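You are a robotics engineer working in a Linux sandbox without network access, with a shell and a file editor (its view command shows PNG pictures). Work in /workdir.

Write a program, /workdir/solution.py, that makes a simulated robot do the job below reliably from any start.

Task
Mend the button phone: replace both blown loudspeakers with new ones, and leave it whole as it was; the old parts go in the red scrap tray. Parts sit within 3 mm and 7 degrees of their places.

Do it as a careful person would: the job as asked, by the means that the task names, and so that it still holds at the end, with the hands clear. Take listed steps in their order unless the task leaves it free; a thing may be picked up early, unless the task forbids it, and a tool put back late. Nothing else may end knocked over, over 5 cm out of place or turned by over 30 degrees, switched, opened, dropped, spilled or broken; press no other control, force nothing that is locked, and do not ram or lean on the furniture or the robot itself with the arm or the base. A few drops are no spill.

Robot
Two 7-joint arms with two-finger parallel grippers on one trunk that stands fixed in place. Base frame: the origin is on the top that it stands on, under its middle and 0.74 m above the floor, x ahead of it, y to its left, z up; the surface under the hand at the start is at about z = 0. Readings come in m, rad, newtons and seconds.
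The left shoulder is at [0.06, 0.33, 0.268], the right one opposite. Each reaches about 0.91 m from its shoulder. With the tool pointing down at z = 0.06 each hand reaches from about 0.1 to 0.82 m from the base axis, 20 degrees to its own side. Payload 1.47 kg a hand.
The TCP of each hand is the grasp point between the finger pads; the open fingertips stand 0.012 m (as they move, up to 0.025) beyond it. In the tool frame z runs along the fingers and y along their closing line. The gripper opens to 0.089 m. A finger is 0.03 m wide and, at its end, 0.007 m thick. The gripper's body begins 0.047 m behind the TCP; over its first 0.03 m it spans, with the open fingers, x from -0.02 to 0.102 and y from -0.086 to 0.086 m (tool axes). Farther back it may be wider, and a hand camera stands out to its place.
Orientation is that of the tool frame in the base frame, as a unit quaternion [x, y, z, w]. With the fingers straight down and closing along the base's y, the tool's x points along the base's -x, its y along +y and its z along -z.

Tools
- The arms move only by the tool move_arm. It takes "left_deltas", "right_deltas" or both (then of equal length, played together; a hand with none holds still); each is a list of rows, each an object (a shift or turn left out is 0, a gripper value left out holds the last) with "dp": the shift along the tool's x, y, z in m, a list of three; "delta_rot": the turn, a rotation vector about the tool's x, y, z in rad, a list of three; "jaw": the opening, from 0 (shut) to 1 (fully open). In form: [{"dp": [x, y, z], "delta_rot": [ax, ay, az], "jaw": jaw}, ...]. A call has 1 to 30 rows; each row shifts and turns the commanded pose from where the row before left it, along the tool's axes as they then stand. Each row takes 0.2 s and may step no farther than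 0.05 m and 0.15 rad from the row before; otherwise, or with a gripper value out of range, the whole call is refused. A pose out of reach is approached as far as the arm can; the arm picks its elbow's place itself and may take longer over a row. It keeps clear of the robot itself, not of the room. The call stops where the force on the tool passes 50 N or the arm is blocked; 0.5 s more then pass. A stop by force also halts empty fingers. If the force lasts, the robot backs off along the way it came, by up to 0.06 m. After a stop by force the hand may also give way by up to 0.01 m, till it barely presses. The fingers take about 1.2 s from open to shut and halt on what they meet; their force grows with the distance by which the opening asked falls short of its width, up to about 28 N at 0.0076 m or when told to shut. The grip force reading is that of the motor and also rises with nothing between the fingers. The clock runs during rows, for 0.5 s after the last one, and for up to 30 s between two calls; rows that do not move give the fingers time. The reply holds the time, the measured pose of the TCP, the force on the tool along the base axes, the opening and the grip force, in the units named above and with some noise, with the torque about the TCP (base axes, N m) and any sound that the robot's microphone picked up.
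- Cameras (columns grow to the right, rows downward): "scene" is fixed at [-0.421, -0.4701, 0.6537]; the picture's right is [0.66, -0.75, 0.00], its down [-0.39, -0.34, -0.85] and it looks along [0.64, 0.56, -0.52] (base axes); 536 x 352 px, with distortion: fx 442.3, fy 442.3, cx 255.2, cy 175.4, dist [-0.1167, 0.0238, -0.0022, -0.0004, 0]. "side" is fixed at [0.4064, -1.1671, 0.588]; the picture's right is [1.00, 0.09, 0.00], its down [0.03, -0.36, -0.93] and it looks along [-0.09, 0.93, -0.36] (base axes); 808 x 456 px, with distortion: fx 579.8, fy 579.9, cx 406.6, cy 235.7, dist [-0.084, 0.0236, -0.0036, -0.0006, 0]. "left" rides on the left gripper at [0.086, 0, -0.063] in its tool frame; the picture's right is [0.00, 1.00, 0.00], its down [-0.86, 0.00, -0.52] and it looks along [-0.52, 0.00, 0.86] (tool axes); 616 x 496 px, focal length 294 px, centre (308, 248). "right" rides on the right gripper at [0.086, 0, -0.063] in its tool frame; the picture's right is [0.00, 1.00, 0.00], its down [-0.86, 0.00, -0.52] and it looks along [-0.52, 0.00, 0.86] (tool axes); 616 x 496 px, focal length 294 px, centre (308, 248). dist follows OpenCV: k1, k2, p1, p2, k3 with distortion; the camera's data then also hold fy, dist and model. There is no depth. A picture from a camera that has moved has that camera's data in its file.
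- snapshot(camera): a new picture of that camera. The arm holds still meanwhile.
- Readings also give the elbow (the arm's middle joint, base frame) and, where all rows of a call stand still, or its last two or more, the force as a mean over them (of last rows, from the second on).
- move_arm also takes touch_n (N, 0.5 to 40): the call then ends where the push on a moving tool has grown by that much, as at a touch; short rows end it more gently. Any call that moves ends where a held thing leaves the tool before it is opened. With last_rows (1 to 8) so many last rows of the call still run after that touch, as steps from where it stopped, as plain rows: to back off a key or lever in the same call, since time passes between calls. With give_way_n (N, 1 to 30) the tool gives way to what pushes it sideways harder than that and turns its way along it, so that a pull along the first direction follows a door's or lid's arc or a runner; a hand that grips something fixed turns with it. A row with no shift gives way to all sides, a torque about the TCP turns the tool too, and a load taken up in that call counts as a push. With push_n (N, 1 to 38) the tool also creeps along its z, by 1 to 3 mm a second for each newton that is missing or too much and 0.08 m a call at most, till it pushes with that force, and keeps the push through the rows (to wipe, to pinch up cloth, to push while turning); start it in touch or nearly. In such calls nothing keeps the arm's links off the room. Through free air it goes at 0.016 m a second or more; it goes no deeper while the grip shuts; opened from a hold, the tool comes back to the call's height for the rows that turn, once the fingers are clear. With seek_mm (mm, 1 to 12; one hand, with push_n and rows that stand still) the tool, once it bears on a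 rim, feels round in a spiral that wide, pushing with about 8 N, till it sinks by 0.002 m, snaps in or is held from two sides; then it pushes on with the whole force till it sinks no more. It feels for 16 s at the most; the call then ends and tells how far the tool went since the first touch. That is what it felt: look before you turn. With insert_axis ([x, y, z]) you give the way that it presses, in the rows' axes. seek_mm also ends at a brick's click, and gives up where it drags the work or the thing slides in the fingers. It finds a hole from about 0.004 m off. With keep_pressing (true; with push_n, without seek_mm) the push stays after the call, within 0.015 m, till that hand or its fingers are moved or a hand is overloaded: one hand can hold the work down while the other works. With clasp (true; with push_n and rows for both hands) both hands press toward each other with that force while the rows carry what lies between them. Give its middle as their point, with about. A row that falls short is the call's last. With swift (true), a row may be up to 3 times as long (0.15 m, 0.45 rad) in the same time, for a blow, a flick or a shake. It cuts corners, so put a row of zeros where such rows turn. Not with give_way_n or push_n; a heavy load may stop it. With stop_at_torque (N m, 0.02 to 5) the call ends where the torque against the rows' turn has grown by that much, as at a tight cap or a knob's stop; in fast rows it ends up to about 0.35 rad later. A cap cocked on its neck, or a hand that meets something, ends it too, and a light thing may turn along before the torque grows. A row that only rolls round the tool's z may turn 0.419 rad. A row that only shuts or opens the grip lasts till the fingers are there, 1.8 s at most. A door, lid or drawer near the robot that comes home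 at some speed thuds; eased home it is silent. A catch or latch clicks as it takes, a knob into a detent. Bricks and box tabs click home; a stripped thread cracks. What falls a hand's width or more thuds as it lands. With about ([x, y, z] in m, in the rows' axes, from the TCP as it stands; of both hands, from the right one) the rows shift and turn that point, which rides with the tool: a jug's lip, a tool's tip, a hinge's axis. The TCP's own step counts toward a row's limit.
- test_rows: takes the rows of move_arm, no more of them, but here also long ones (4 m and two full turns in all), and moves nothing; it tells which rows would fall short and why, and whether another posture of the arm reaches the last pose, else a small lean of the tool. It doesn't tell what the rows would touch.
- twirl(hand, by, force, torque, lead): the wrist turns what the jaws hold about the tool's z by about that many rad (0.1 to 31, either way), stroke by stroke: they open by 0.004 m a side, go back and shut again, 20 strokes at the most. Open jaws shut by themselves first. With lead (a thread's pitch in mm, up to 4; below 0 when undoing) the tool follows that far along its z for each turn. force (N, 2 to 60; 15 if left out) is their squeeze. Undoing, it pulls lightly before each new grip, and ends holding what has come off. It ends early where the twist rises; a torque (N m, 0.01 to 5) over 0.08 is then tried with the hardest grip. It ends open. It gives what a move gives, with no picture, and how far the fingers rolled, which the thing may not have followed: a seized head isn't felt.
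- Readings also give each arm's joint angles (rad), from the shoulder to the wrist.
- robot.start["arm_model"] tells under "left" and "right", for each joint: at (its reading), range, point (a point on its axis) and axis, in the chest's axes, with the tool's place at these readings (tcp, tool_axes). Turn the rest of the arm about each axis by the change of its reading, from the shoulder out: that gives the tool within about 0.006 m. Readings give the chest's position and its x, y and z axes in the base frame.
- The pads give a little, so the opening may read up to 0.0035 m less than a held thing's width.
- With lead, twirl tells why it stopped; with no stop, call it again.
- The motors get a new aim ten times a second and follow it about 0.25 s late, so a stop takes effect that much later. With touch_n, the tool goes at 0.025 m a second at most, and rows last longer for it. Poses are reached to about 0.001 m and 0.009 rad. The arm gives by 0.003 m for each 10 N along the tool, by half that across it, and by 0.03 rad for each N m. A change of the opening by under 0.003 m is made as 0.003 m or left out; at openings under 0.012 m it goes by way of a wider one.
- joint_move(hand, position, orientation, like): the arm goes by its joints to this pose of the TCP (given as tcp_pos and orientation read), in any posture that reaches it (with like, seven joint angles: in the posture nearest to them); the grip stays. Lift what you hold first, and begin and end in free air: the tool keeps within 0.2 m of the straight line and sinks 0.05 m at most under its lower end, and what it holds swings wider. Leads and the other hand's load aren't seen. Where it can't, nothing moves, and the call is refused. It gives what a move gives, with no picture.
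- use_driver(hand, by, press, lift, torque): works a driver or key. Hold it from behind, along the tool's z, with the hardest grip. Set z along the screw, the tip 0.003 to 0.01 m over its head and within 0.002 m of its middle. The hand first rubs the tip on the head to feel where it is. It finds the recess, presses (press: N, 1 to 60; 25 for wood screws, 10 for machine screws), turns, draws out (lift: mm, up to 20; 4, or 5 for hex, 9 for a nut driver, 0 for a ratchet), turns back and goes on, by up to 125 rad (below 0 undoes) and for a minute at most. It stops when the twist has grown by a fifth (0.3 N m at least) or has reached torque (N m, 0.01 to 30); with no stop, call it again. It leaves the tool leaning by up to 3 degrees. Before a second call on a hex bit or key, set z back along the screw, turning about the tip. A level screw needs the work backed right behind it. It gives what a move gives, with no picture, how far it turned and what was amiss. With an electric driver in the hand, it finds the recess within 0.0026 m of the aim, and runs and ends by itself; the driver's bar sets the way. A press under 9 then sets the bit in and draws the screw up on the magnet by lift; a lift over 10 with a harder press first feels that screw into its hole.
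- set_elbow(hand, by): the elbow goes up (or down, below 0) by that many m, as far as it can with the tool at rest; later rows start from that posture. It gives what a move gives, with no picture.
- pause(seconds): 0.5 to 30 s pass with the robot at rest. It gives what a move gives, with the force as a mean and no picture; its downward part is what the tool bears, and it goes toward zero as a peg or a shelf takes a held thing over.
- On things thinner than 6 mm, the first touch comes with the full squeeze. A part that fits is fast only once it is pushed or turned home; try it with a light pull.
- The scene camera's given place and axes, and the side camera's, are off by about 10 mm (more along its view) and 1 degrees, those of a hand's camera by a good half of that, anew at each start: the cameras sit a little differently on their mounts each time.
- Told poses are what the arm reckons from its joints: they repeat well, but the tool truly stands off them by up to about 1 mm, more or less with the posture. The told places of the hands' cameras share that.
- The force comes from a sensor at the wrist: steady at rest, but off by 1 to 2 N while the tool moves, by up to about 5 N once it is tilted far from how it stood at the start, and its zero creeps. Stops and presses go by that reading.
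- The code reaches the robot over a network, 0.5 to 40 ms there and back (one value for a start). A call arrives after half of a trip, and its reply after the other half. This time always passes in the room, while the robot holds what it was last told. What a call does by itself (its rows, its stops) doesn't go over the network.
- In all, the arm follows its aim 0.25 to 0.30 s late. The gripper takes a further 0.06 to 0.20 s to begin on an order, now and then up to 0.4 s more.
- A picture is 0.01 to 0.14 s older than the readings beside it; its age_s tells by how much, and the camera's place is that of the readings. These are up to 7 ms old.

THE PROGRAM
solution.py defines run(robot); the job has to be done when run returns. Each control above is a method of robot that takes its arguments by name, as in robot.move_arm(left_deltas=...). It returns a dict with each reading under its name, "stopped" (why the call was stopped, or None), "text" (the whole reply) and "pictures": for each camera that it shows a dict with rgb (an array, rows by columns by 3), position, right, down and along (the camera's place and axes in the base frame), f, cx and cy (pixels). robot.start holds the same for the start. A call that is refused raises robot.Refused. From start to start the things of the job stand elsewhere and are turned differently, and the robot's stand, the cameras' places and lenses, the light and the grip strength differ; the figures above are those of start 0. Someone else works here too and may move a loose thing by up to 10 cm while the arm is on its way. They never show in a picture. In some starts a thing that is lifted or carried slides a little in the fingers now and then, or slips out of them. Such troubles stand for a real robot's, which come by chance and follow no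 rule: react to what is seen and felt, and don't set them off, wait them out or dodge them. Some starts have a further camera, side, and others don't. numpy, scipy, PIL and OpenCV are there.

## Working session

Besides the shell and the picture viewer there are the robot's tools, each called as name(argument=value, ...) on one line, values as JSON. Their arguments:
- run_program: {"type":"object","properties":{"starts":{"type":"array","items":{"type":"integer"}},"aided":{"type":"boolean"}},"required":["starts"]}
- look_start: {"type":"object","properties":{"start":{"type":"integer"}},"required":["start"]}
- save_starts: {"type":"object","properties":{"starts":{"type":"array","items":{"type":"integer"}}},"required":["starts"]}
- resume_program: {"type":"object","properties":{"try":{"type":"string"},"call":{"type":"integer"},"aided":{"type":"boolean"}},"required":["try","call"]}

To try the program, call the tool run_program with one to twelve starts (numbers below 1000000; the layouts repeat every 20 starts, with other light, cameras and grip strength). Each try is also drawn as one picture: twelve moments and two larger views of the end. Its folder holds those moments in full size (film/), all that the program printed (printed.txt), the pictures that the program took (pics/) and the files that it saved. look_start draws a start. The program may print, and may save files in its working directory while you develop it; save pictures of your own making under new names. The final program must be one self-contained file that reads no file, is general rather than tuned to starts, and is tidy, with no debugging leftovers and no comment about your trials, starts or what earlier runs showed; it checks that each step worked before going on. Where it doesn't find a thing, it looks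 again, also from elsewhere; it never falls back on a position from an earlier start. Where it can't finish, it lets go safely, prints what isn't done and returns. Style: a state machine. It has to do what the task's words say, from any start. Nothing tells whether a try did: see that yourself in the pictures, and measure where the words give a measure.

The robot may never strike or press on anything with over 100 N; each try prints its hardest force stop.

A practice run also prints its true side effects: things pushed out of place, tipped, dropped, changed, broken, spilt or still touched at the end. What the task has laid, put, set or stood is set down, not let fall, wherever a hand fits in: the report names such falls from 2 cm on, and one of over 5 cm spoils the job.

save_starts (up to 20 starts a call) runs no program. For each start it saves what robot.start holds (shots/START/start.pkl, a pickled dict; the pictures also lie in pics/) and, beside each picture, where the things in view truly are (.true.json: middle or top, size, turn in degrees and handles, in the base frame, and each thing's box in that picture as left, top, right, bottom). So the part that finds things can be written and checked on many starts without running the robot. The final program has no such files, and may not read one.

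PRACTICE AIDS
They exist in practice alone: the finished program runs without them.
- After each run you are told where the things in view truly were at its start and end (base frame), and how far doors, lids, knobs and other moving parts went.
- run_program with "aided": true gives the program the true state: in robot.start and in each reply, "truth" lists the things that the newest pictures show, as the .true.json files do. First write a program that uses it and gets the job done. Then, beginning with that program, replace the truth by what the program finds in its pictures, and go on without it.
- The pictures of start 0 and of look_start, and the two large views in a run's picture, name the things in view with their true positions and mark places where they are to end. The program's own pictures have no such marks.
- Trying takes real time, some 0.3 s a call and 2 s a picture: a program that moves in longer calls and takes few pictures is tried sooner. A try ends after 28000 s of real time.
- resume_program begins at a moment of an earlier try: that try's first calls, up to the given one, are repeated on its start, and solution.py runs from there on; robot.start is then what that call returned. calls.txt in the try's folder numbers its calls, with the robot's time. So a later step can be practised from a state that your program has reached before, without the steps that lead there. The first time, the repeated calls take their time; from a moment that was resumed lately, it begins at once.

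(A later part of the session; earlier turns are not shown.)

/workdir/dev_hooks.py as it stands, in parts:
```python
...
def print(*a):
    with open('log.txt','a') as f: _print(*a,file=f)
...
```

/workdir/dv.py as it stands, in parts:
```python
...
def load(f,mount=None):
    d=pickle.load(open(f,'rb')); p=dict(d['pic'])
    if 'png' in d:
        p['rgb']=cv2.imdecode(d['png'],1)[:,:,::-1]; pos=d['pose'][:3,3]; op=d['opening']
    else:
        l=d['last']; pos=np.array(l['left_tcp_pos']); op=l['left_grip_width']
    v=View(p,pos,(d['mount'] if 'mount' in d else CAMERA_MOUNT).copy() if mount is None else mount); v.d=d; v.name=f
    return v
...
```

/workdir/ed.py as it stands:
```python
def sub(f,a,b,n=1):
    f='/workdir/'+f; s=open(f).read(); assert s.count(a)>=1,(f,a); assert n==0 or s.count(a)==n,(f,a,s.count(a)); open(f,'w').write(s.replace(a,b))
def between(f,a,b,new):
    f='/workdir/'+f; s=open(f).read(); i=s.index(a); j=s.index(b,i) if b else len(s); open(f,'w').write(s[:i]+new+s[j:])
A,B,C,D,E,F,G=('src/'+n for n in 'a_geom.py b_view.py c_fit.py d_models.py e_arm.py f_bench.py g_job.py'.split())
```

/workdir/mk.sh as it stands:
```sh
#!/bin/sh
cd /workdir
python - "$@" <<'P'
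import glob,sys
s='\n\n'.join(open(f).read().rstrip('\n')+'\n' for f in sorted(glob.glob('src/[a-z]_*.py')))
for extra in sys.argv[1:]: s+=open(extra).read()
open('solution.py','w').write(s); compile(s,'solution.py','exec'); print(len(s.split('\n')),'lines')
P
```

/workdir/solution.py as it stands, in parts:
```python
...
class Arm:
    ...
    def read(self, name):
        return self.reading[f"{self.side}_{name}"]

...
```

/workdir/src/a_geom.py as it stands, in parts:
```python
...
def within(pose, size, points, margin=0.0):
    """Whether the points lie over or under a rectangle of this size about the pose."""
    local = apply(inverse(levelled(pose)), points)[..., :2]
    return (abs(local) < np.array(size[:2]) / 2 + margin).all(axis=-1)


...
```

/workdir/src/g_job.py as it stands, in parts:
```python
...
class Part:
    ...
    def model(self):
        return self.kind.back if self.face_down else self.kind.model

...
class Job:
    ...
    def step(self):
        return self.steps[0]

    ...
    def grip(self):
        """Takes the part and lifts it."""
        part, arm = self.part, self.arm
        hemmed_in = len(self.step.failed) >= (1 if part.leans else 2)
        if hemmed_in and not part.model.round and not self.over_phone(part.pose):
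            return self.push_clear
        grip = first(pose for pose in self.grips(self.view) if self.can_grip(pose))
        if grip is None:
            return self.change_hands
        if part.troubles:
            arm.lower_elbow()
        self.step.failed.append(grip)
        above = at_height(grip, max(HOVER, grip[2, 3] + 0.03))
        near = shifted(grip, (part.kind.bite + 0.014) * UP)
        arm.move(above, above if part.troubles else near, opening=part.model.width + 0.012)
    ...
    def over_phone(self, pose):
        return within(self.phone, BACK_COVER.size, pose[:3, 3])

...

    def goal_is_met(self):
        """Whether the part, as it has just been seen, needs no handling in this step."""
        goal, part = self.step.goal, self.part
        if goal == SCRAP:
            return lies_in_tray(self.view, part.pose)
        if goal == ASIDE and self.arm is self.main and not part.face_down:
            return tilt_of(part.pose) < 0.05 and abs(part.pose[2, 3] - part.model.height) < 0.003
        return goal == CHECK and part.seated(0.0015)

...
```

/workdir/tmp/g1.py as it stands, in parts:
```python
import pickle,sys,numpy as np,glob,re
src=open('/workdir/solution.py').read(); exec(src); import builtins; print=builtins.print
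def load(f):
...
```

run_program(starts=[4,7,9,14,17,19], aided=true)

```text
start 4: the program ran to its end; ended at 441 s after 243 calls; force stops 0; side effects: none; picture: runs/059_start4/film.png
truly, at the start (base frame, m): new loudspeaker middle [0.44, -0.016, 0.005], turned -156.0 degrees; new loudspeaker middle [0.207, -0.018, 0.013], turned -41.0 degrees; button phone body middle [0.275, 0.16, 0.024], turned -90.0 degrees; green back cover middle [0.275, 0.16, 0.038], turned -90.0 degrees; red scrap tray top [0.275, -0.225, 0.004], turned -90.0 degrees; red scrap tray middle [0.275, -0.225, 0.013], turned -90.0 degrees; button phone leaflet middle [0.547, 0.257, 0.133], turned -88.0 degrees; spares board middle [0.2, -0.068, 0.004], turned -82.0 degrees
truly, at the end (base frame, m): new loudspeaker middle [0.44, -0.016, 0.005], turned -156.0 degrees; new loudspeaker middle [0.207, -0.018, 0.013], turned -41.0 degrees; thick phone battery middle [0.305, -0.012, 0.006], turned -90.0 degrees; button phone body middle [0.275, 0.16, 0.024], turned -90.0 degrees; grey inner cover middle [0.275, 0.16, 0.035], turned -90.0 degrees; green back cover middle [0.281, 0.368, 0.008], turned -90.0 degrees; red scrap tray top [0.275, -0.225, 0.004], turned -90.0 degrees; spares board middle [0.2, -0.068, 0.004], turned -82.0 degrees; red scrap tray middle [0.275, -0.225, 0.013], turned -90.0 degrees; button phone leaflet middle [0.547, 0.257, 0.133], turned -88.0 degrees; mug middle [0.69, -0.46, 0.048], turned 50.0 degrees
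real 424s; done 2; ['trouble: the back cover has slipped out', 'trouble: the back cover has slipped out', 'trouble: the back cover had to be pushed clear', 'trouble: the battery has slipped out']

start 7: the program ran to its end; ended at 930 s after 411 calls; force stops 0; side effects: none; picture: runs/059_start7/film.png
truly, at the start (base frame, m): new loudspeaker middle [0.102, 0.138, 0.005], turned -169.0 degrees; new loudspeaker middle [0.192, 0.139, 0.005], turned -70.0 degrees; button phone body middle [0.275, 0.16, 0.024], turned -90.0 degrees; green back cover middle [0.275, 0.16, 0.038], turned -90.0 degrees; red scrap tray top [0.275, -0.225, 0.004], turned -90.0 degrees; button phone leaflet middle [0.616, 0.135, 0.133], turned -100.0 degrees; spares board middle [0.275, -0.06, 0.004], turned -90.0 degrees; red scrap tray middle [0.275, -0.225, 0.013], turned -90.0 degrees
truly, at the end (base frame, m): new loudspeaker middle [0.102, 0.138, 0.005], turned -169.0 degrees; new loudspeaker middle [0.192, 0.139, 0.005], turned -70.0 degrees; thick phone battery middle [0.356, 0.428, 0.032], turned -91.0 degrees; button phone body middle [0.275, 0.16, 0.024], turned -90.0 degrees; grey inner cover middle [0.275, 0.16, 0.035], turned -90.0 degrees; green back cover middle [0.383, 0.148, 0.008], turned -90.0 degrees; red scrap tray top [0.275, -0.225, 0.004], turned -90.0 degrees; button phone leaflet middle [0.616, 0.135, 0.133], turned -100.0 degrees; spares board middle [0.275, -0.06, 0.004], turned -90.0 degrees; mug middle [0.69, -0.46, 0.048], turned 50.0 degrees
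real 1071s; done 1; ['trouble: the back cover has slipped out', 'trouble: the battery has slipped out', 'trouble: stopped in row 5 (left hand): the held thing left the tool; the commanded pose is', 'trouble: the battery is not to be seen', 'trouble: the battery is not to be seen', 'trouble: the battery is not to be seen', 'trouble: the battery is not to be seen', 'trouble: the battery is not to be seen', 'trouble: the battery is not to be seen', 'trouble: the battery is not to be seen', 'NOT DONE: lay aside the battery', 'NOT DONE: lay aside the inner cover']

start 9: the program ran to its end; ended at 309 s after 186 calls; force stops 0; side effects: none; picture: runs/059_start9/film.png
truly, at the start (base frame, m): new loudspeaker middle [0.153, 0.15, 0.005], turned -142.0 degrees; new loudspeaker middle [0.187, -0.095, 0.013], turned -140.0 degrees; button phone body middle [0.275, 0.16, 0.024], turned -90.0 degrees; green back cover middle [0.275, 0.16, 0.038], turned -90.0 degrees; red scrap tray top [0.275, -0.225, 0.004], turned -90.0 degrees; button phone leaflet middle [0.548, 0.24, 0.133], turned -73.0 degrees; spares board middle [0.175, -0.025, 0.004], turned -99.0 degrees; red scrap tray middle [0.275, -0.225, 0.013], turned -90.0 degrees
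truly, at the end (base frame, m): new loudspeaker middle [0.153, 0.15, 0.005], turned -142.0 degrees; new loudspeaker middle [0.182, -0.105, 0.013], turned -141.0 degrees; thick phone battery middle [0.281, 0.331, 0.006], turned -90.0 degrees; button phone body middle [0.275, 0.16, 0.024], turned -90.0 degrees; grey inner cover middle [0.275, 0.16, 0.035], turned -90.0 degrees; green back cover middle [0.376, 0.124, 0.008], turned -90.0 degrees; red scrap tray top [0.275, -0.225, 0.004], turned -90.0 degrees; button phone leaflet middle [0.548, 0.24, 0.133], turned -73.0 degrees; spares board middle [0.172, -0.035, 0.004], turned -101.0 degrees
real 298s; done 2; ['trouble: the back cover has slipped out', 'trouble: the battery has slipped out', 'trouble: the fingers met something beside the battery', 'trouble: the battery had to be pushed clear', 'trouble: the fingers met something beside the battery']

start 14: the program ran to its end; ended at 317 s after 169 calls; force stops 0; side effects: none; picture: runs/059_start14/film.png
truly, at the start (base frame, m): new loudspeaker middle [0.16, -0.091, 0.005], turned -159.0 degrees; new loudspeaker middle [0.423, -0.035, 0.009], turned -114.0 degrees; button phone body middle [0.275, 0.16, 0.024], turned -90.0 degrees; green back cover middle [0.275, 0.16, 0.038], turned -90.0 degrees; red scrap tray top [0.275, -0.225, 0.004], turned -90.0 degrees; button phone leaflet middle [0.629, 0.181, 0.133], turned -90.0 degrees; spares board middle [0.345, -0.017, 0.004], turned -61.0 degrees; red scrap tray middle [0.275, -0.225, 0.013], turned -90.0 degrees
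truly, at the end (base frame, m): new loudspeaker middle [0.16, -0.091, 0.005], turned -159.0 degrees; new loudspeaker middle [0.423, -0.035, 0.009], turned -114.0 degrees; thick phone battery middle [0.372, 0.212, 0.006], turned -90.0 degrees; button phone body middle [0.275, 0.16, 0.024], turned -90.0 degrees; grey inner cover middle [0.275, 0.16, 0.035], turned -90.0 degrees; green back cover middle [0.172, 0.14, 0.008], turned -90.0 degrees; red scrap tray top [0.275, -0.225, 0.004], turned -90.0 degrees; button phone leaflet middle [0.629, 0.181, 0.133], turned -90.0 degrees; spares board middle [0.345, -0.017, 0.004], turned -61.0 degrees
real 385s; done 2; ['trouble: the back cover has slipped out', 'trouble: the battery has slipped out']

start 17: the program ran to its end; ended at 410 s after 216 calls; force stops 0; side effects: none; picture: runs/059_start17/film.png
truly, at the start (base frame, m): new loudspeaker middle [0.131, 0.066, 0.005], turned -13.0 degrees; new loudspeaker middle [0.349, 0.124, 0.005], turned -175.0 degrees; button phone body middle [0.275, 0.16, 0.024], turned -90.0 degrees; green back cover middle [0.275, 0.16, 0.038], turned -90.0 degrees; red scrap tray top [0.275, -0.225, 0.004], turned -90.0 degrees; button phone leaflet middle [0.517, 0.091, 0.133], turned -98.0 degrees; spares board middle [0.275, -0.06, 0.004], turned -90.0 degrees; red scrap tray middle [0.275, -0.225, 0.013], turned -90.0 degrees
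truly, at the end (base frame, m): new loudspeaker middle [0.131, 0.066, 0.005], turned -13.0 degrees; new loudspeaker middle [0.385, 0.114, 0.005], turned -128.0 degrees; thick phone battery middle [0.173, -0.095, 0.006], turned -90.0 degrees; button phone body middle [0.275, 0.16, 0.024], turned -90.0 degrees; grey inner cover middle [0.275, 0.16, 0.035], turned -90.0 degrees; green back cover middle [0.32, 0.369, 0.008], turned -91.0 degrees; red scrap tray top [0.275, -0.225, 0.004], turned -90.0 degrees; spares board middle [0.267, -0.079, 0.004], turned -96.0 degrees; red scrap tray middle [0.275, -0.225, 0.013], turned -90.0 degrees; button phone leaflet middle [0.517, 0.091, 0.133], turned -98.0 degrees
real 470s; done 2; ['trouble: the back cover has slipped out', 'trouble: the battery has slipped out', 'trouble: the battery is not where it seemed to be', 'trouble: the battery had to be pushed clear']

start 19: the program ran to its end; ended at 340 s after 197 calls; force stops 0; side effects: none; picture: runs/059_start19/film.png
truly, at the start (base frame, m): new loudspeaker middle [0.372, 0.121, 0.005], turned 83.0 degrees; new loudspeaker middle [0.138, -0.026, 0.005], turned -32.0 degrees; button phone body middle [0.275, 0.16, 0.024], turned -90.0 degrees; green back cover middle [0.275, 0.16, 0.038], turned -90.0 degrees; red scrap tray top [0.275, -0.225, 0.004], turned -90.0 degrees; button phone leaflet middle [0.51, 0.07, 0.133], turned -89.0 degrees; spares board middle [0.275, -0.06, 0.004], turned -90.0 degrees; red scrap tray middle [0.275, -0.225, 0.013], turned -90.0 degrees
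truly, at the end (base frame, m): new loudspeaker middle [0.372, 0.121, 0.005], turned 83.0 degrees; new loudspeaker middle [0.138, -0.026, 0.005], turned -32.0 degrees; thick phone battery middle [0.28, 0.333, 0.006], turned -90.0 degrees; button phone body middle [0.275, 0.16, 0.024], turned -90.0 degrees; grey inner cover middle [0.275, 0.16, 0.035], turned -90.0 degrees; green back cover middle [0.176, 0.141, 0.008], turned -90.0 degrees; red scrap tray top [0.275, -0.225, 0.004], turned -90.0 degrees; button phone leaflet middle [0.51, 0.07, 0.133], turned -89.0 degrees; spares board middle [0.275, -0.06, 0.004], turned -90.0 degrees; mug middle [0.69, -0.46, 0.048], turned 50.0 degrees
real 370s; done 2; ['trouble: the back cover has slipped out', 'trouble: the battery has slipped out']
```

```bash
cd /workdir; sed -n '/DROP batt/,$p' runs/059_start7/log.txt | cut -c1-220 | grep -v set_elbow | head -40; cp -r src old/src_059
```

```text
DROP battery -0.009 -0.037 -0.01
trouble: the battery has slipped out
189s recover battery left
191s locate battery left
      look v018 [([0.193, 0.167, 0.012], -69.0, 168)]
    recognise (array([192.2, 168.9,  15.3,  -0.2,  11.1, 110.7]), '', '')
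      no reach left [191.  172.   32.1] -69 0.19
      no reach left [191.  172.   32.1] 111 0.19
      no reach left [185.8 185.8  29.2] -69 0.19
      no reach left [185.8 185.8  29.2] 111 0.19
      no reach left [196.2 158.2  35. ] -69 0.19
      no reach left [196.2 158.2  35. ] 111 0.19
      look v019 [([0.193, 0.167, 0.012], -69.0, 168)]
    recognise (array([192.3, 168.3,  16.3,   0.3,  11.4, 110.9]), '', '')
202s grip battery left
      no reach left [191.2 171.5  33.1] -69 0.2
      no reach left [191.2 171.5  33.1] 111 0.2
      no reach left [185.9 185.2  30.1] -69 0.2
      no reach left [185.9 185.2  30.1] 111 0.2
      no reach left [196.4 157.7  36. ] -69 0.2
      no reach left [196.4 157.7  36. ] 111 0.2
       216.6 {'touch_n': 4}   [192.3 169.3  32.5] [-0.1, -0.2, 0.1] 0.0552
221s lay_aside battery left
      look v020 [([0.356, 0.431, 0.05], 90.0, 180)]
    look_at_grip [ -2.8  -0.1 -23.2  -0.6   3.7 179.1]
       236.7 {'touch_n': 4}   [355.6 436.8  37.3] [0.1, 0.0, -0.6] 0.0429
       239.2 {'touch_n': 3.0} row 10 (left hand): touch  [355.8 437.2  31.3] [0.2, -0.1, 0.3] 0.0429
    set_down [356.  432.   11.    0.    0.  -90.3]
242s turn_over battery left
       256.2 {'touch_n': 3.0} row 4 (left hand): touch  [356.2 455.6  53.4] [-0.5, -0.3, 0.6] 0.0429
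       263.6  row 5 (left hand): the held thing left the tool; the commanded pose is now the measured one  [356.7 419.6  91.6] [0.0, 0.0, -0.1] 0.0121
trouble: stopped in row 5 (left hand): the held thing left the tool; the commanded pose is now the measured one
264s recover battery left
266s locate battery left
      look v021 [([0.356, 0.428, 0.032], -91.0, 90)]
    recognise None
273s seek battery left
      look v022 [([0.356, 0.428, 0.032], -91.0, 90)]
    recognise None
      look v023 [([0.356, 0.428, 0.032], -91.0, 90)]
```

```bash
cd /workdir; ./mk.sh dev_hooks.py
```

```text
2067 lines
```

run_program(starts=[86,87,88,89,90,91,92,94,95,97,99,100], aided=true)

```text
start 86: the program ran to its end; ended at 342 s after 286 calls; force stops 0; side effects: none; picture: runs/060_start86/film.png
truly, at the start (base frame, m): new loudspeaker middle [0.226, 0.001, 0.009], turned 69.0 degrees; new loudspeaker middle [0.39, 0.193, 0.005], turned -27.0 degrees; button phone body middle [0.275, 0.16, 0.024], turned -90.0 degrees; green back cover middle [0.275, 0.16, 0.038], turned -90.0 degrees; red scrap tray top [0.275, -0.225, 0.004], turned -90.0 degrees; button phone leaflet middle [0.563, 0.054, 0.133], turned -97.0 degrees; red scrap tray middle [0.275, -0.225, 0.013], turned -90.0 degrees
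truly, at the end (base frame, m): new loudspeaker middle [0.275, 0.209, 0.033], turned -76.0 degrees; new loudspeaker middle [0.275, 0.111, 0.033], turned -14.0 degrees; button phone body middle [0.275, 0.16, 0.024], turned -90.0 degrees; green back cover middle [0.275, 0.16, 0.038], turned -90.0 degrees; red scrap tray top [0.275, -0.225, 0.004], turned -90.0 degrees; button phone leaflet middle [0.563, 0.054, 0.133], turned -97.0 degrees; spares board middle [0.161, -0.053, 0.004], turned -117.0 degrees; mug middle [0.69, -0.46, 0.048], turned 50.0 degrees
real 310s; done 11; ['trouble: stopped in row 13 (left hand): the held thing left the tool; the commanded pose i', 'trouble: the new loudspeaker sits badly between the fingers']

start 87: the program ran to its end; ended at 308 s after 247 calls; force stops 0; side effects: none; picture: runs/060_start87/film.png
truly, at the start (base frame, m): new loudspeaker middle [0.102, 0.138, 0.005], turned -169.0 degrees; new loudspeaker middle [0.192, 0.139, 0.005], turned -70.0 degrees; button phone body middle [0.275, 0.16, 0.024], turned -90.0 degrees; green back cover middle [0.275, 0.16, 0.038], turned -90.0 degrees; red scrap tray top [0.275, -0.225, 0.004], turned -90.0 degrees; button phone leaflet middle [0.616, 0.135, 0.133], turned -100.0 degrees; spares board middle [0.275, -0.06, 0.004], turned -90.0 degrees; red scrap tray middle [0.275, -0.225, 0.013], turned -90.0 degrees
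truly, at the end (base frame, m): new loudspeaker middle [0.275, 0.111, 0.033], turned -147.0 degrees; new loudspeaker middle [0.275, 0.209, 0.033], turned 8.0 degrees; button phone body middle [0.275, 0.16, 0.024], turned -90.0 degrees; green back cover middle [0.275, 0.16, 0.038], turned -90.0 degrees; red scrap tray top [0.275, -0.225, 0.004], turned -90.0 degrees; spares board middle [0.275, -0.06, 0.004], turned -90.0 degrees; button phone leaflet middle [0.616, 0.135, 0.133], turned -100.0 degrees
real 279s; done 10; []

start 88: the program ran to its end; ended at 327 s after 260 calls; force stops 0; side effects: none; picture: runs/060_start88/film.png
truly, at the start (base frame, m): new loudspeaker middle [0.175, 0.051, 0.013], turned -42.0 degrees; new loudspeaker middle [0.117, -0.017, 0.01], turned 176.0 degrees; button phone body middle [0.275, 0.16, 0.024], turned -90.0 degrees; green back cover middle [0.275, 0.16, 0.038], turned -90.0 degrees; red scrap tray top [0.275, -0.225, 0.004], turned -90.0 degrees; button phone leaflet middle [0.597, 0.113, 0.133], turned -88.0 degrees; spares board middle [0.185, -0.014, 0.004], turned -53.0 degrees; red scrap tray middle [0.275, -0.225, 0.013], turned -90.0 degrees
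truly, at the end (base frame, m): new loudspeaker middle [0.275, 0.209, 0.033], turned 22.0 degrees; button phone body middle [0.275, 0.16, 0.024], turned -90.0 degrees; green back cover middle [0.275, 0.16, 0.038], turned -90.0 degrees; blown loudspeaker middle [0.268, -0.231, 0.009], turned -90.0 degrees; blown loudspeaker middle [0.269, -0.194, 0.009], turned -90.0 degrees; red scrap tray top [0.275, -0.225, 0.004], turned -90.0 degrees; spares board middle [0.185, -0.014, 0.004], turned -53.0 degrees; button phone leaflet middle [0.597, 0.113, 0.133], turned -88.0 degrees
real 293s; done 11; ['trouble: the new loudspeaker sits badly between the fingers']

start 89: the program ran to its end; ended at 394 s after 291 calls; force stops 0; side effects: none; picture: runs/060_start89/film.png
truly, at the start (base frame, m): new loudspeaker middle [0.153, 0.15, 0.005], turned -142.0 degrees; new loudspeaker middle [0.187, -0.095, 0.013], turned -140.0 degrees; button phone body middle [0.275, 0.16, 0.024], turned -90.0 degrees; green back cover middle [0.275, 0.16, 0.038], turned -90.0 degrees; red scrap tray top [0.275, -0.225, 0.004], turned -90.0 degrees; button phone leaflet middle [0.548, 0.24, 0.133], turned -73.0 degrees; red scrap tray middle [0.275, -0.225, 0.013], turned -90.0 degrees; spares board middle [0.175, -0.025, 0.004], turned -99.0 degrees
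truly, at the end (base frame, m): new loudspeaker middle [0.275, 0.21, 0.033], turned 55.0 degrees; new loudspeaker middle [0.274, 0.111, 0.033], turned 151.0 degrees; button phone body middle [0.275, 0.16, 0.024], turned -90.0 degrees; green back cover middle [0.275, 0.16, 0.038], turned -90.0 degrees; blown loudspeaker middle [0.268, -0.23, 0.009], turned -91.0 degrees; blown loudspeaker middle [0.267, -0.193, 0.009], turned -90.0 degrees; red scrap tray top [0.275, -0.225, 0.004], turned -90.0 degrees; button phone leaflet middle [0.548, 0.24, 0.133], turned -73.0 degrees; spares board middle [0.175, -0.025, 0.004], turned -99.0 degrees; mug middle [0.69, -0.46, 0.048], turned 50.0 degrees
real 353s; done 11; ['trouble: the left hand did not arrive', 'trouble: stopped in row 9 (left hand): the held thing left the tool; the commanded pose is', 'trouble: stopped in row 6 (left hand): the held thing left the tool; the commanded pose is']

start 90: the program ran to its end; ended at 301 s after 236 calls; force stops 0; side effects: none; picture: runs/060_start90/film.png
truly, at the start (base frame, m): new loudspeaker middle [0.186, 0.137, 0.005], turned -75.0 degrees; new loudspeaker middle [0.151, 0.094, 0.005], turned 78.0 degrees; button phone body middle [0.275, 0.16, 0.024], turned -90.0 degrees; green back cover middle [0.275, 0.16, 0.038], turned -90.0 degrees; red scrap tray top [0.275, -0.225, 0.004], turned -90.0 degrees; button phone leaflet middle [0.511, 0.062, 0.133], turned -97.0 degrees; spares board middle [0.275, -0.06, 0.004], turned -90.0 degrees; red scrap tray middle [0.275, -0.225, 0.013], turned -90.0 degrees
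truly, at the end (base frame, m): new loudspeaker middle [0.275, 0.208, 0.033], turned -21.0 degrees; new loudspeaker middle [0.275, 0.11, 0.033], turned 101.0 degrees; button phone body middle [0.275, 0.16, 0.024], turned -90.0 degrees; green back cover middle [0.275, 0.16, 0.038], turned -90.0 degrees; blown loudspeaker middle [0.267, -0.232, 0.009], turned -103.0 degrees; blown loudspeaker middle [0.271, -0.193, 0.009], turned -90.0 degrees; red scrap tray top [0.275, -0.225, 0.004], turned -90.0 degrees; button phone leaflet middle [0.511, 0.062, 0.133], turned -97.0 degrees; spares board middle [0.275, -0.06, 0.004], turned -90.0 degrees
real 270s; done 10; ['trouble: stopped in row 9 (left hand): the held thing left the tool; the commanded pose is']

start 91: the program ran to its end; ended at 291 s after 233 calls; force stops 0; side effects: none; picture: runs/060_start91/film.png
truly, at the start (base frame, m): new loudspeaker middle [0.356, 0.199, 0.005], turned 13.0 degrees; new loudspeaker middle [0.323, -0.024, 0.013], turned -29.0 degrees; button phone body middle [0.275, 0.16, 0.024], turned -90.0 degrees; green back cover middle [0.275, 0.16, 0.038], turned -90.0 degrees; red scrap tray top [0.275, -0.225, 0.004], turned -90.0 degrees; spares board middle [0.287, -0.063, 0.004], turned -90.0 degrees; button phone leaflet middle [0.605, 0.138, 0.133], turned -107.0 degrees; red scrap tray middle [0.275, -0.225, 0.013], turned -90.0 degrees
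truly, at the end (base frame, m): new loudspeaker middle [0.275, 0.209, 0.033], turned -17.0 degrees; new loudspeaker middle [0.275, 0.111, 0.033], turned 51.0 degrees; button phone body middle [0.275, 0.16, 0.024], turned -90.0 degrees; green back cover middle [0.275, 0.16, 0.038], turned -90.0 degrees; blown loudspeaker middle [0.268, -0.231, 0.009], turned -91.0 degrees; blown loudspeaker middle [0.268, -0.194, 0.009], turned -91.0 degrees; red scrap tray top [0.275, -0.225, 0.004], turned -90.0 degrees; spares board middle [0.287, -0.063, 0.004], turned -90.0 degrees; button phone leaflet middle [0.605, 0.138, 0.133], turned -107.0 degrees
real 267s; done 10; []

start 92: the program ran to its end; ended at 298 s after 239 calls; force stops 0; side effects: none; picture: runs/060_start92/film.png
truly, at the start (base frame, m): new loudspeaker middle [0.361, 0.014, 0.005], turned 125.0 degrees; new loudspeaker middle [0.154, 0.052, 0.005], turned 47.0 degrees; button phone body middle [0.275, 0.16, 0.024], turned -90.0 degrees; green back cover middle [0.275, 0.16, 0.038], turned -90.0 degrees; red scrap tray top [0.275, -0.225, 0.004], turned -90.0 degrees; button phone leaflet middle [0.516, 0.041, 0.133], turned -98.0 degrees; spares board middle [0.275, -0.06, 0.004], turned -90.0 degrees; red scrap tray middle [0.275, -0.225, 0.013], turned -90.0 degrees
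truly, at the end (base frame, m): new loudspeaker middle [0.275, 0.209, 0.033], turned -132.0 degrees; new loudspeaker middle [0.275, 0.111, 0.033], turned 61.0 degrees; button phone body middle [0.275, 0.16, 0.024], turned -90.0 degrees; green back cover middle [0.275, 0.16, 0.038], turned -90.0 degrees; blown loudspeaker middle [0.268, -0.23, 0.009], turned -90.0 degrees; blown loudspeaker middle [0.268, -0.192, 0.009], turned -90.0 degrees; red scrap tray top [0.275, -0.225, 0.004], turned -90.0 degrees; button phone leaflet middle [0.516, 0.041, 0.133], turned -98.0 degrees; spares board middle [0.275, -0.06, 0.004], turned -90.0 degrees; mug middle [0.69, -0.46, 0.048], turned 50.0 degrees
real 276s; done 10; []

start 94: the program ran to its end; ended at 343 s after 268 calls; force stops 0; side effects: none; picture: runs/060_start94/film.png
truly, at the start (base frame, m): new loudspeaker middle [0.16, -0.091, 0.005], turned -159.0 degrees; new loudspeaker middle [0.423, -0.035, 0.009], turned -114.0 degrees; button phone body middle [0.275, 0.16, 0.024], turned -90.0 degrees; green back cover middle [0.275, 0.16, 0.038], turned -90.0 degrees; red scrap tray top [0.275, -0.225, 0.004], turned -90.0 degrees; spares board middle [0.345, -0.017, 0.004], turned -61.0 degrees; red scrap tray middle [0.275, -0.225, 0.013], turned -90.0 degrees; button phone leaflet middle [0.629, 0.181, 0.133], turned -90.0 degrees
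truly, at the end (base frame, m): new loudspeaker middle [0.275, 0.11, 0.033], turned 156.0 degrees; new loudspeaker middle [0.275, 0.208, 0.033], turned 127.0 degrees; button phone body middle [0.275, 0.16, 0.024], turned -90.0 degrees; green back cover middle [0.275, 0.16, 0.038], turned -90.0 degrees; blown loudspeaker middle [0.266, -0.233, 0.009], turned -90.0 degrees; blown loudspeaker middle [0.268, -0.193, 0.009], turned -89.0 degrees; red scrap tray top [0.275, -0.225, 0.004], turned -90.0 degrees; spares board middle [0.345, -0.017, 0.004], turned -61.0 degrees; button phone leaflet middle [0.629, 0.181, 0.133], turned -90.0 degrees
real 298s; done 11; ['trouble: the fingers missed the new loudspeaker', 'trouble: the new loudspeaker sits badly between the fingers']

start 95: the program ran to its end; ended at 369 s after 286 calls; force stops 0; side effects: none; picture: runs/060_start95/film.png
truly, at the start (base frame, m): new loudspeaker middle [0.205, -0.085, 0.013], turned -148.0 degrees; new loudspeaker middle [0.13, -0.007, 0.013], turned -97.0 degrees; button phone body middle [0.275, 0.16, 0.024], turned -90.0 degrees; green back cover middle [0.275, 0.16, 0.038], turned -90.0 degrees; red scrap tray top [0.275, -0.225, 0.004], turned -90.0 degrees; button phone leaflet middle [0.588, 0.273, 0.133], turned -89.0 degrees; red scrap tray middle [0.275, -0.225, 0.013], turned -90.0 degrees; spares board middle [0.172, -0.045, 0.004], turned -101.0 degrees
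truly, at the end (base frame, m): new loudspeaker middle [0.276, 0.111, 0.033], turned -161.0 degrees; new loudspeaker middle [0.275, 0.209, 0.033], turned -124.0 degrees; button phone body middle [0.275, 0.16, 0.024], turned -90.0 degrees; green back cover middle [0.275, 0.16, 0.038], turned -90.0 degrees; red scrap tray top [0.275, -0.225, 0.004], turned -90.0 degrees; spares board middle [0.172, -0.045, 0.004], turned -101.0 degrees; button phone leaflet middle [0.588, 0.273, 0.133], turned -89.0 degrees; mug middle [0.69, -0.46, 0.048], turned 50.0 degrees
real 326s; done 14; ['trouble: stopped in row 7 (left hand): the held thing left the tool; the commanded pose is', 'trouble: stopped in row 10 (left hand): the held thing left the tool; the commanded pose i', 'trouble: stopped in row 3 (left hand): the held thing left the tool; the commanded pose is']

start 97: the program ran to its end; ended at 296 s after 239 calls; force stops 0; side effects: none; picture: runs/060_start97/film.png
truly, at the start (base frame, m): new loudspeaker middle [0.131, 0.066, 0.005], turned -13.0 degrees; new loudspeaker middle [0.349, 0.124, 0.005], turned -175.0 degrees; button phone body middle [0.275, 0.16, 0.024], turned -90.0 degrees; green back cover middle [0.275, 0.16, 0.038], turned -90.0 degrees; red scrap tray top [0.275, -0.225, 0.004], turned -90.0 degrees; button phone leaflet middle [0.517, 0.091, 0.133], turned -98.0 degrees; spares board middle [0.275, -0.06, 0.004], turned -90.0 degrees; red scrap tray middle [0.275, -0.225, 0.013], turned -90.0 degrees
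truly, at the end (base frame, m): new loudspeaker middle [0.275, 0.111, 0.033], turned -8.0 degrees; new loudspeaker middle [0.276, 0.209, 0.033], turned -106.0 degrees; button phone body middle [0.275, 0.16, 0.024], turned -90.0 degrees; green back cover middle [0.275, 0.16, 0.038], turned -90.0 degrees; blown loudspeaker middle [0.268, -0.23, 0.009], turned -90.0 degrees; blown loudspeaker middle [0.268, -0.193, 0.009], turned -90.0 degrees; red scrap tray top [0.275, -0.225, 0.004], turned -90.0 degrees; button phone leaflet middle [0.517, 0.091, 0.133], turned -98.0 degrees; spares board middle [0.275, -0.06, 0.004], turned -90.0 degrees; mug middle [0.69, -0.46, 0.048], turned 50.0 degrees
real 259s; done 10; []

start 99: the program ran to its end; ended at 392 s after 282 calls; force stops 0; side effects: none; picture: runs/060_start99/film.png
truly, at the start (base frame, m): new loudspeaker middle [0.372, 0.121, 0.005], turned 83.0 degrees; new loudspeaker middle [0.138, -0.026, 0.005], turned -32.0 degrees; button phone body middle [0.275, 0.16, 0.024], turned -90.0 degrees; green back cover middle [0.275, 0.16, 0.038], turned -90.0 degrees; red scrap tray top [0.275, -0.225, 0.004], turned -90.0 degrees; button phone leaflet middle [0.51, 0.07, 0.133], turned -89.0 degrees; spares board middle [0.275, -0.06, 0.004], turned -90.0 degrees; red scrap tray middle [0.275, -0.225, 0.013], turned -90.0 degrees
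truly, at the end (base frame, m): new loudspeaker middle [0.275, 0.209, 0.033], turned 170.0 degrees; new loudspeaker middle [0.275, 0.111, 0.033], turned -12.0 degrees; button phone body middle [0.275, 0.16, 0.024], turned -90.0 degrees; green back cover middle [0.275, 0.16, 0.038], turned -90.0 degrees; blown loudspeaker middle [0.268, -0.232, 0.009], turned -90.0 degrees; blown loudspeaker middle [0.268, -0.192, 0.009], turned -90.0 degrees; red scrap tray top [0.275, -0.225, 0.004], turned -90.0 degrees; button phone leaflet middle [0.51, 0.07, 0.133], turned -89.0 degrees; spares board middle [0.275, -0.06, 0.004], turned -90.0 degrees; mug middle [0.69, -0.46, 0.048], turned 50.0 degrees
real 353s; done 10; ['trouble: the fingers missed the battery', 'trouble: the battery had to be pushed clear']

start 100: the program ran to its end; ended at 279 s after 234 calls; force stops 0; side effects: none; picture: runs/060_start100/film.png
truly, at the start (base frame, m): new loudspeaker middle [0.077, -0.058, 0.005], turned 178.0 degrees; new loudspeaker middle [0.397, 0.078, 0.005], turned 174.0 degrees; button phone body middle [0.275, 0.16, 0.024], turned -90.0 degrees; green back cover middle [0.275, 0.16, 0.038], turned -90.0 degrees; red scrap tray top [0.275, -0.225, 0.004], turned -90.0 degrees; spares board middle [0.275, -0.06, 0.004], turned -90.0 degrees; button phone leaflet middle [0.638, 0.102, 0.133], turned -96.0 degrees; red scrap tray middle [0.275, -0.225, 0.013], turned -90.0 degrees
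truly, at the end (base frame, m): new loudspeaker middle [0.275, 0.111, 0.033], turned 127.0 degrees; new loudspeaker middle [0.275, 0.208, 0.033], turned 163.0 degrees; button phone body middle [0.275, 0.16, 0.024], turned -90.0 degrees; green back cover middle [0.275, 0.16, 0.038], turned -90.0 degrees; blown loudspeaker middle [0.268, -0.237, 0.009], turned -90.0 degrees; blown loudspeaker middle [0.268, -0.201, 0.009], turned -90.0 degrees; red scrap tray top [0.275, -0.225, 0.004], turned -90.0 degrees; spares board middle [0.275, -0.06, 0.004], turned -90.0 degrees; button phone leaflet middle [0.638, 0.102, 0.133], turned -96.0 degrees
real 256s; done 10; []
```

```bash
cd /workdir; cat tmp/v1.py; python tmp/v1.py 060; echo; grep -n "trouble" runs/060_start99/log.txt; n=$(grep -n "fingers missed the battery" runs/060_start99/log.txt | cut -d: -f1); sed -n "$((n-14)),$((n+45))p" runs/060_start99/log.txt | grep -v set_elbow | sed 's/array//g; s/  */ /g' | cut -c1-170
```

```text
import sys,re,glob
for d in sorted(glob.glob(f'runs/{sys.argv[1]}_*')):
    L=open(d+'/log.txt').read().split('\n'); out=[]
    for i,l in enumerate(L):
        if l.startswith('done: fit'):
            look=[x for x in L[:i] if 'look v' in x][-1]
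            j=max(k for k in range(i) if re.match(r'\d+s (insert)',L[k]))
            snap=any('snap' in x for x in L[j:i])
            out.append(l[14:19]+(' SNAP' if snap else '')+(look[look.index('['):].replace(' ','') if '[' in look and 'loud' not in l else ''))
    print(d[5:],' | '.join(out))
060_start100 new l | new l | inner SNAP[([0.275,0.16,0.035],-90.0,0)] | batte[([0.275,0.16,0.036],-91.0,0)] | back  SNAP[([0.275,0.16,0.038],-90.0,0)]
060_start86 new l | new l | inner SNAP[([0.275,0.16,0.035],-90.0,0)] | batte[([0.275,0.16,0.036],-91.0,0)] | back  SNAP[([0.275,0.16,0.038],-90.0,0)]
060_start87 new l | new l | inner SNAP[([0.275,0.16,0.035],-90.0,0)] | batte[([0.275,0.161,0.036],-90.0,0)] | back  SNAP[([0.275,0.16,0.038],-90.0,0)]
060_start88 new l | new l | inner SNAP[([0.275,0.16,0.035],-90.0,0)] | batte[([0.275,0.16,0.036],-90.0,0)] | back  SNAP[([0.275,0.16,0.038],-90.0,0)]
060_start89 new l | new l | inner SNAP[([0.275,0.16,0.035],-90.0,0)] | batte[([0.276,0.16,0.036],-90.0,0)] | back  SNAP[([0.275,0.16,0.038],-90.0,0)]
060_start90 new l | new l | inner SNAP[([0.275,0.16,0.035],-90.0,0)] | batte[([0.275,0.16,0.036],-90.0,0)] | back  SNAP[([0.275,0.16,0.038],-90.0,0)]
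060_start91 new l | new l | inner SNAP[([0.275,0.16,0.035],-90.0,0)] | batte[([0.275,0.16,0.036],-90.0,0)] | back  SNAP[([0.275,0.16,0.038],-90.0,0)]
060_start92 new l | new l | inner SNAP[([0.275,0.16,0.035],-90.0,0)] | batte[([0.275,0.16,0.036],-91.0,0)] | back  SNAP[([0.275,0.16,0.038],-90.0,0)]
060_start94 new l | new l | inner SNAP[([0.275,0.16,0.035],-90.0,0)] | batte[([0.275,0.16,0.036],-90.0,0)] | back  SNAP[([0.275,0.16,0.038],-90.0,0)]
060_start95 new l | new l | inner SNAP[([0.275,0.16,0.035],-90.0,0)] | batte[([0.275,0.16,0.036],-90.0,0)] | back  SNAP[([0.275,0.16,0.038],-90.0,0)]
060_start97 new l | new l | inner SNAP[([0.275,0.16,0.035],-90.0,0)] | batte[([0.275,0.16,0.036],-91.0,0)] | back  SNAP[([0.275,0.16,0.038],-90.0,0)]
060_start99 new l | new l | inner SNAP[([0.275,0.16,0.035],-90.0,0)] | batte[([0.275,0.161,0.036],-90.0,0)] | back  SNAP[([0.275,0.16,0.038],-90.0,0)]

154:trouble: the fingers missed the battery
170:trouble: the battery had to be pushed clear
252s press inner cover left
 look v031 [([0.275, 0.16, 0.036], -90.0, 0)]
 lies_at_home (np.True_, ([ 0.1, 0.5, 1.3, 0.1, -0.1, 0.2]))
 260.0 {'touch_n': 24} row 18 (left hand): touch ['heard: snap'] [276.7 159.7 56.4] [-0.6, 0.2, 0.2] 0.0133
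261s inspect inner cover left
 look v032 [([0.275, 0.16, 0.035], -90.0, 0)]
 lies_at_home (np.True_, ([ 0. , -0.1, 0.2, 0.1, -0.2, 0.1]))
done: fit the inner cover
262s locate battery left
 look v033 [([0.279, 0.332, 0.006], -90.0, 0)]
 recognise (([280.2, 332.4, 11. , 0. , -0.9, -90.2]), '', '')
265s grip battery left
 268.0 {'touch_n': 4} [281.4 332.2 27.8] [0.2, 0.5, 0.2] 0.0551
trouble: the fingers missed the battery
271s recover battery left
272s locate battery left
 look v034 [([0.329, 0.393, 0.006], -92.0, 0)]
 recognise None
278s seek battery left
 look v035 [([0.329, 0.393, 0.006], -92.0, 0)]
 recognise (([329.3, 390.8, 14.9, 0.1, -0.6, -92.3]), '', '')
 look v036 [([0.329, 0.393, 0.006], -92.0, 0)]
 recognise (([330.1, 393.7, 11.1, -0.2, -1.1, -92.2]), '', '')
303s grip battery left
303s push_clear battery left
 314.9 {'touch_n': 4} [328.1 337.8 27. ] [-0.3, -0.1, 0.0] 0.0
 321.4 {'touch_n': 8} [331.5 427.7 27.1] [-0.1, -0.1, 0.1] 0.0
 324.6 {'touch_n': 8} [333.1 467. 27.2] [-0.1, -0.3, 0.1] 0.0
trouble: the battery had to be pushed clear
325s recover battery left
326s locate battery left
 look v037 [([0.334, 0.514, 0.006], -92.0, 0)]
 recognise (([334.7, 515.1, 11. , 0.5, -1.2, -92.4]), '', '')
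329s grip battery left
 339.6 {'touch_n': 4} [334.8 514.7 26.6] [-0.4, 0.4, 0.0] 0.0551
344s insert battery left
 look v038 [([0.275, 0.159, 0.053], -90.0, 1)]
 look_at_grip [ -0.2 0.1 -16.7 0.3 -1.1 179.9]
 352.0 {'touch_n': 3.0} row 14 (left hand): touch [275.9 159.7 58.8] [0.1, 0.0, -0.8] 0.0428
 off home [-0.4 0.2 0.6 0.3 -0.1 -0. ]
356s inspect battery left
 look v039 [([0.275, 0.161, 0.036], -90.0, 0)]
 lies_at_home (np.True_, ([-0.2, 0.3, -0.3, 0.2, -0.1, 0. ]))
done: fit the battery
358s locate back cover left
 look v040 [([0.175, 0.141, 0.008], -90.0, 0)]
 recognise (([175.6, 139.9, 14.9, 0.3, -0. , -90.2]), '', '')
363s grip back cover left
 367.2 {'touch_n': 4} [176. 139.3 25.3] [0.4, 0.3, 0.7] 0.0698
372s insert back cover left
 look v041 [([0.276, 0.16, 0.055], -90.0, 0)]
 look_at_grip [ -0.4 -0.1 -10.5 0.1 -0. 0.2]
 377.9 {'touch_n': 3.0} row 14 (left hand): touch [275.5 158.7 57.3] [0.1, 0.9, 0.0] 0.058
 off home [ 0.3 -0.2 1.5 -0.2 -0.2 0.1]
381s press back cover left
 look v042 [([0.275, 0.16, 0.039], -90.0, 0)]
 lies_at_home (np.True_, ([ 0.3, -0.1, 1.4, 0.2, -0. , -0.2]))
```

```bash
cd /workdir; python - <<'P'
from ed import *
sub(G,"""        hemmed_in = len(self.step.failed) >= (1 if part.leans else 2)
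        if hemmed_in and not part.model.round and not self.over_phone(part.pose):
            return self.push_clear
""","""        if self.hemmed_in():
            return self.push_clear
""")
sub(G,"""    def goal_is_met(self):
""",'''    def hemmed_in(self):
        """Whether the fingers have found no room beside a long part where it lies now."""
        part = self.part
        failures = sum(within(part.pose, part.model.size, grip[:3, 3], 0.01)
                       for grip in self.step.failed)
        fallen = not part.model.round and not self.over_phone(part.pose)
        return fallen and failures >= (1 if part.leans else 2)

    def goal_is_met(self):
''')
P
./mk.sh dev_hooks.py
python - <<'P'
import glob,pickle
for d in sorted(glob.glob('/workdir/runs/060_*')):
    last=None
    for f in sorted(glob.glob(d+'/v*.pkl')):
        t=[(x['centre'],x['tilt']) for x in pickle.load(open(f,'rb'))['truth'] or [] if 'blown' in x['name'] and 'centre' in x]
        if len(t)==2: last=(f[-8:-4],t)
    print(d[-10:],last)
P
grep -n "trouble\|^done" runs/060_start95/log.txt | cut -c1-120
```

```text
2074 lines
0_start100 ('v022', [([0.268, -0.237, 0.009], 0), ([0.268, -0.201, 0.009], 0)])
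60_start86 ('v024', [([0.267, -0.232, 0.009], 0), ([0.27, -0.194, 0.009], 0)])
60_start87 ('v022', [([0.267, -0.23, 0.009], 0), ([0.267, -0.193, 0.009], 0)])
60_start88 ('v022', [([0.268, -0.231, 0.009], 0), ([0.269, -0.194, 0.009], 0)])
60_start89 ('v022', [([0.268, -0.23, 0.009], 0), ([0.267, -0.193, 0.009], 0)])
60_start90 ('v039', [([0.267, -0.232, 0.009], 0), ([0.271, -0.193, 0.009], 0)])
60_start91 ('v022', [([0.268, -0.231, 0.009], 0), ([0.268, -0.194, 0.009], 0)])
60_start92 ('v039', [([0.268, -0.23, 0.009], 0), ([0.268, -0.192, 0.009], 0)])
60_start94 ('v028', [([0.266, -0.233, 0.009], 0), ([0.268, -0.193, 0.009], 0)])
60_start95 ('v025', [([0.268, -0.23, 0.009], 0), ([0.268, -0.194, 0.009], 0)])
60_start97 ('v039', [([0.268, -0.23, 0.009], 0), ([0.268, -0.193, 0.009], 0)])
60_start99 ('v022', [([0.268, -0.232, 0.009], 0), ([0.268, -0.192, 0.009], 0)])
23:trouble: stopped in row 7 (left hand): the held thing left the tool; the commanded pose is now the measured one
28:done: lay aside the back cover
40:done: lay aside the battery
53:done: lay aside the inner cover
66:done: scrap the blown loudspeaker
79:done: scrap the blown loudspeaker
87:trouble: stopped in row 10 (left hand): the held thing left the tool; the commanded pose is now the measured one
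102:done: lay aside the new loudspeaker
121:done: fit the new loudspeaker
138:done: fit the new loudspeaker
145:trouble: stopped in row 3 (left hand): the held thing left the tool; the commanded pose is now the measured one
150:done: lay aside the inner cover
154:done: check the new loudspeaker
158:done: check the new loudspeaker
176:done: fit the inner cover
190:done: fit the battery
208:done: fit the back cover
```

```bash
cd /workdir; ./mk.sh; awk 'length>100{print FILENAME": "FNR": "length}' solution.py; python - <<'P'
import ast,re,collections
s=open('/workdir/solution.py').read(); t=ast.parse(s)
words=collections.Counter(re.findall(r'[A-Za-z_]\w*',re.sub(r'#.*','',s)))
names=set()
for n in ast.walk(t):
    if isinstance(n,(ast.FunctionDef,ast.ClassDef)): names.add(n.name)
    if isinstance(n,ast.Name) and isinstance(n.ctx,ast.Store): names.add(n.id)
    if isinstance(n,ast.Attribute) and isinstance(n.ctx,ast.Store): names.add(n.attr)
    if isinstance(n,ast.alias): names.add(n.asname or n.name)
print('once:',[n for n in names if words[n]<2])
for f in ast.walk(t):
    if isinstance(f,ast.FunctionDef):
        st={n.id for n in ast.walk(f) if isinstance(n,ast.Name) and isinstance(n.ctx,ast.Store)}
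        ld={n.id for n in ast.walk(f) if isinstance(n,ast.Name) and isinstance(n.ctx,ast.Load)}
        if st-ld-{'_'}: print(f.name,st-ld)
print(re.findall(r'truth|open\(|pickle|\btrial|\bstart \d',s))
P
cp solution.py old/final_061.py; cp -r src old/src_061
```

```text
1966 lines
once: []
[]
```

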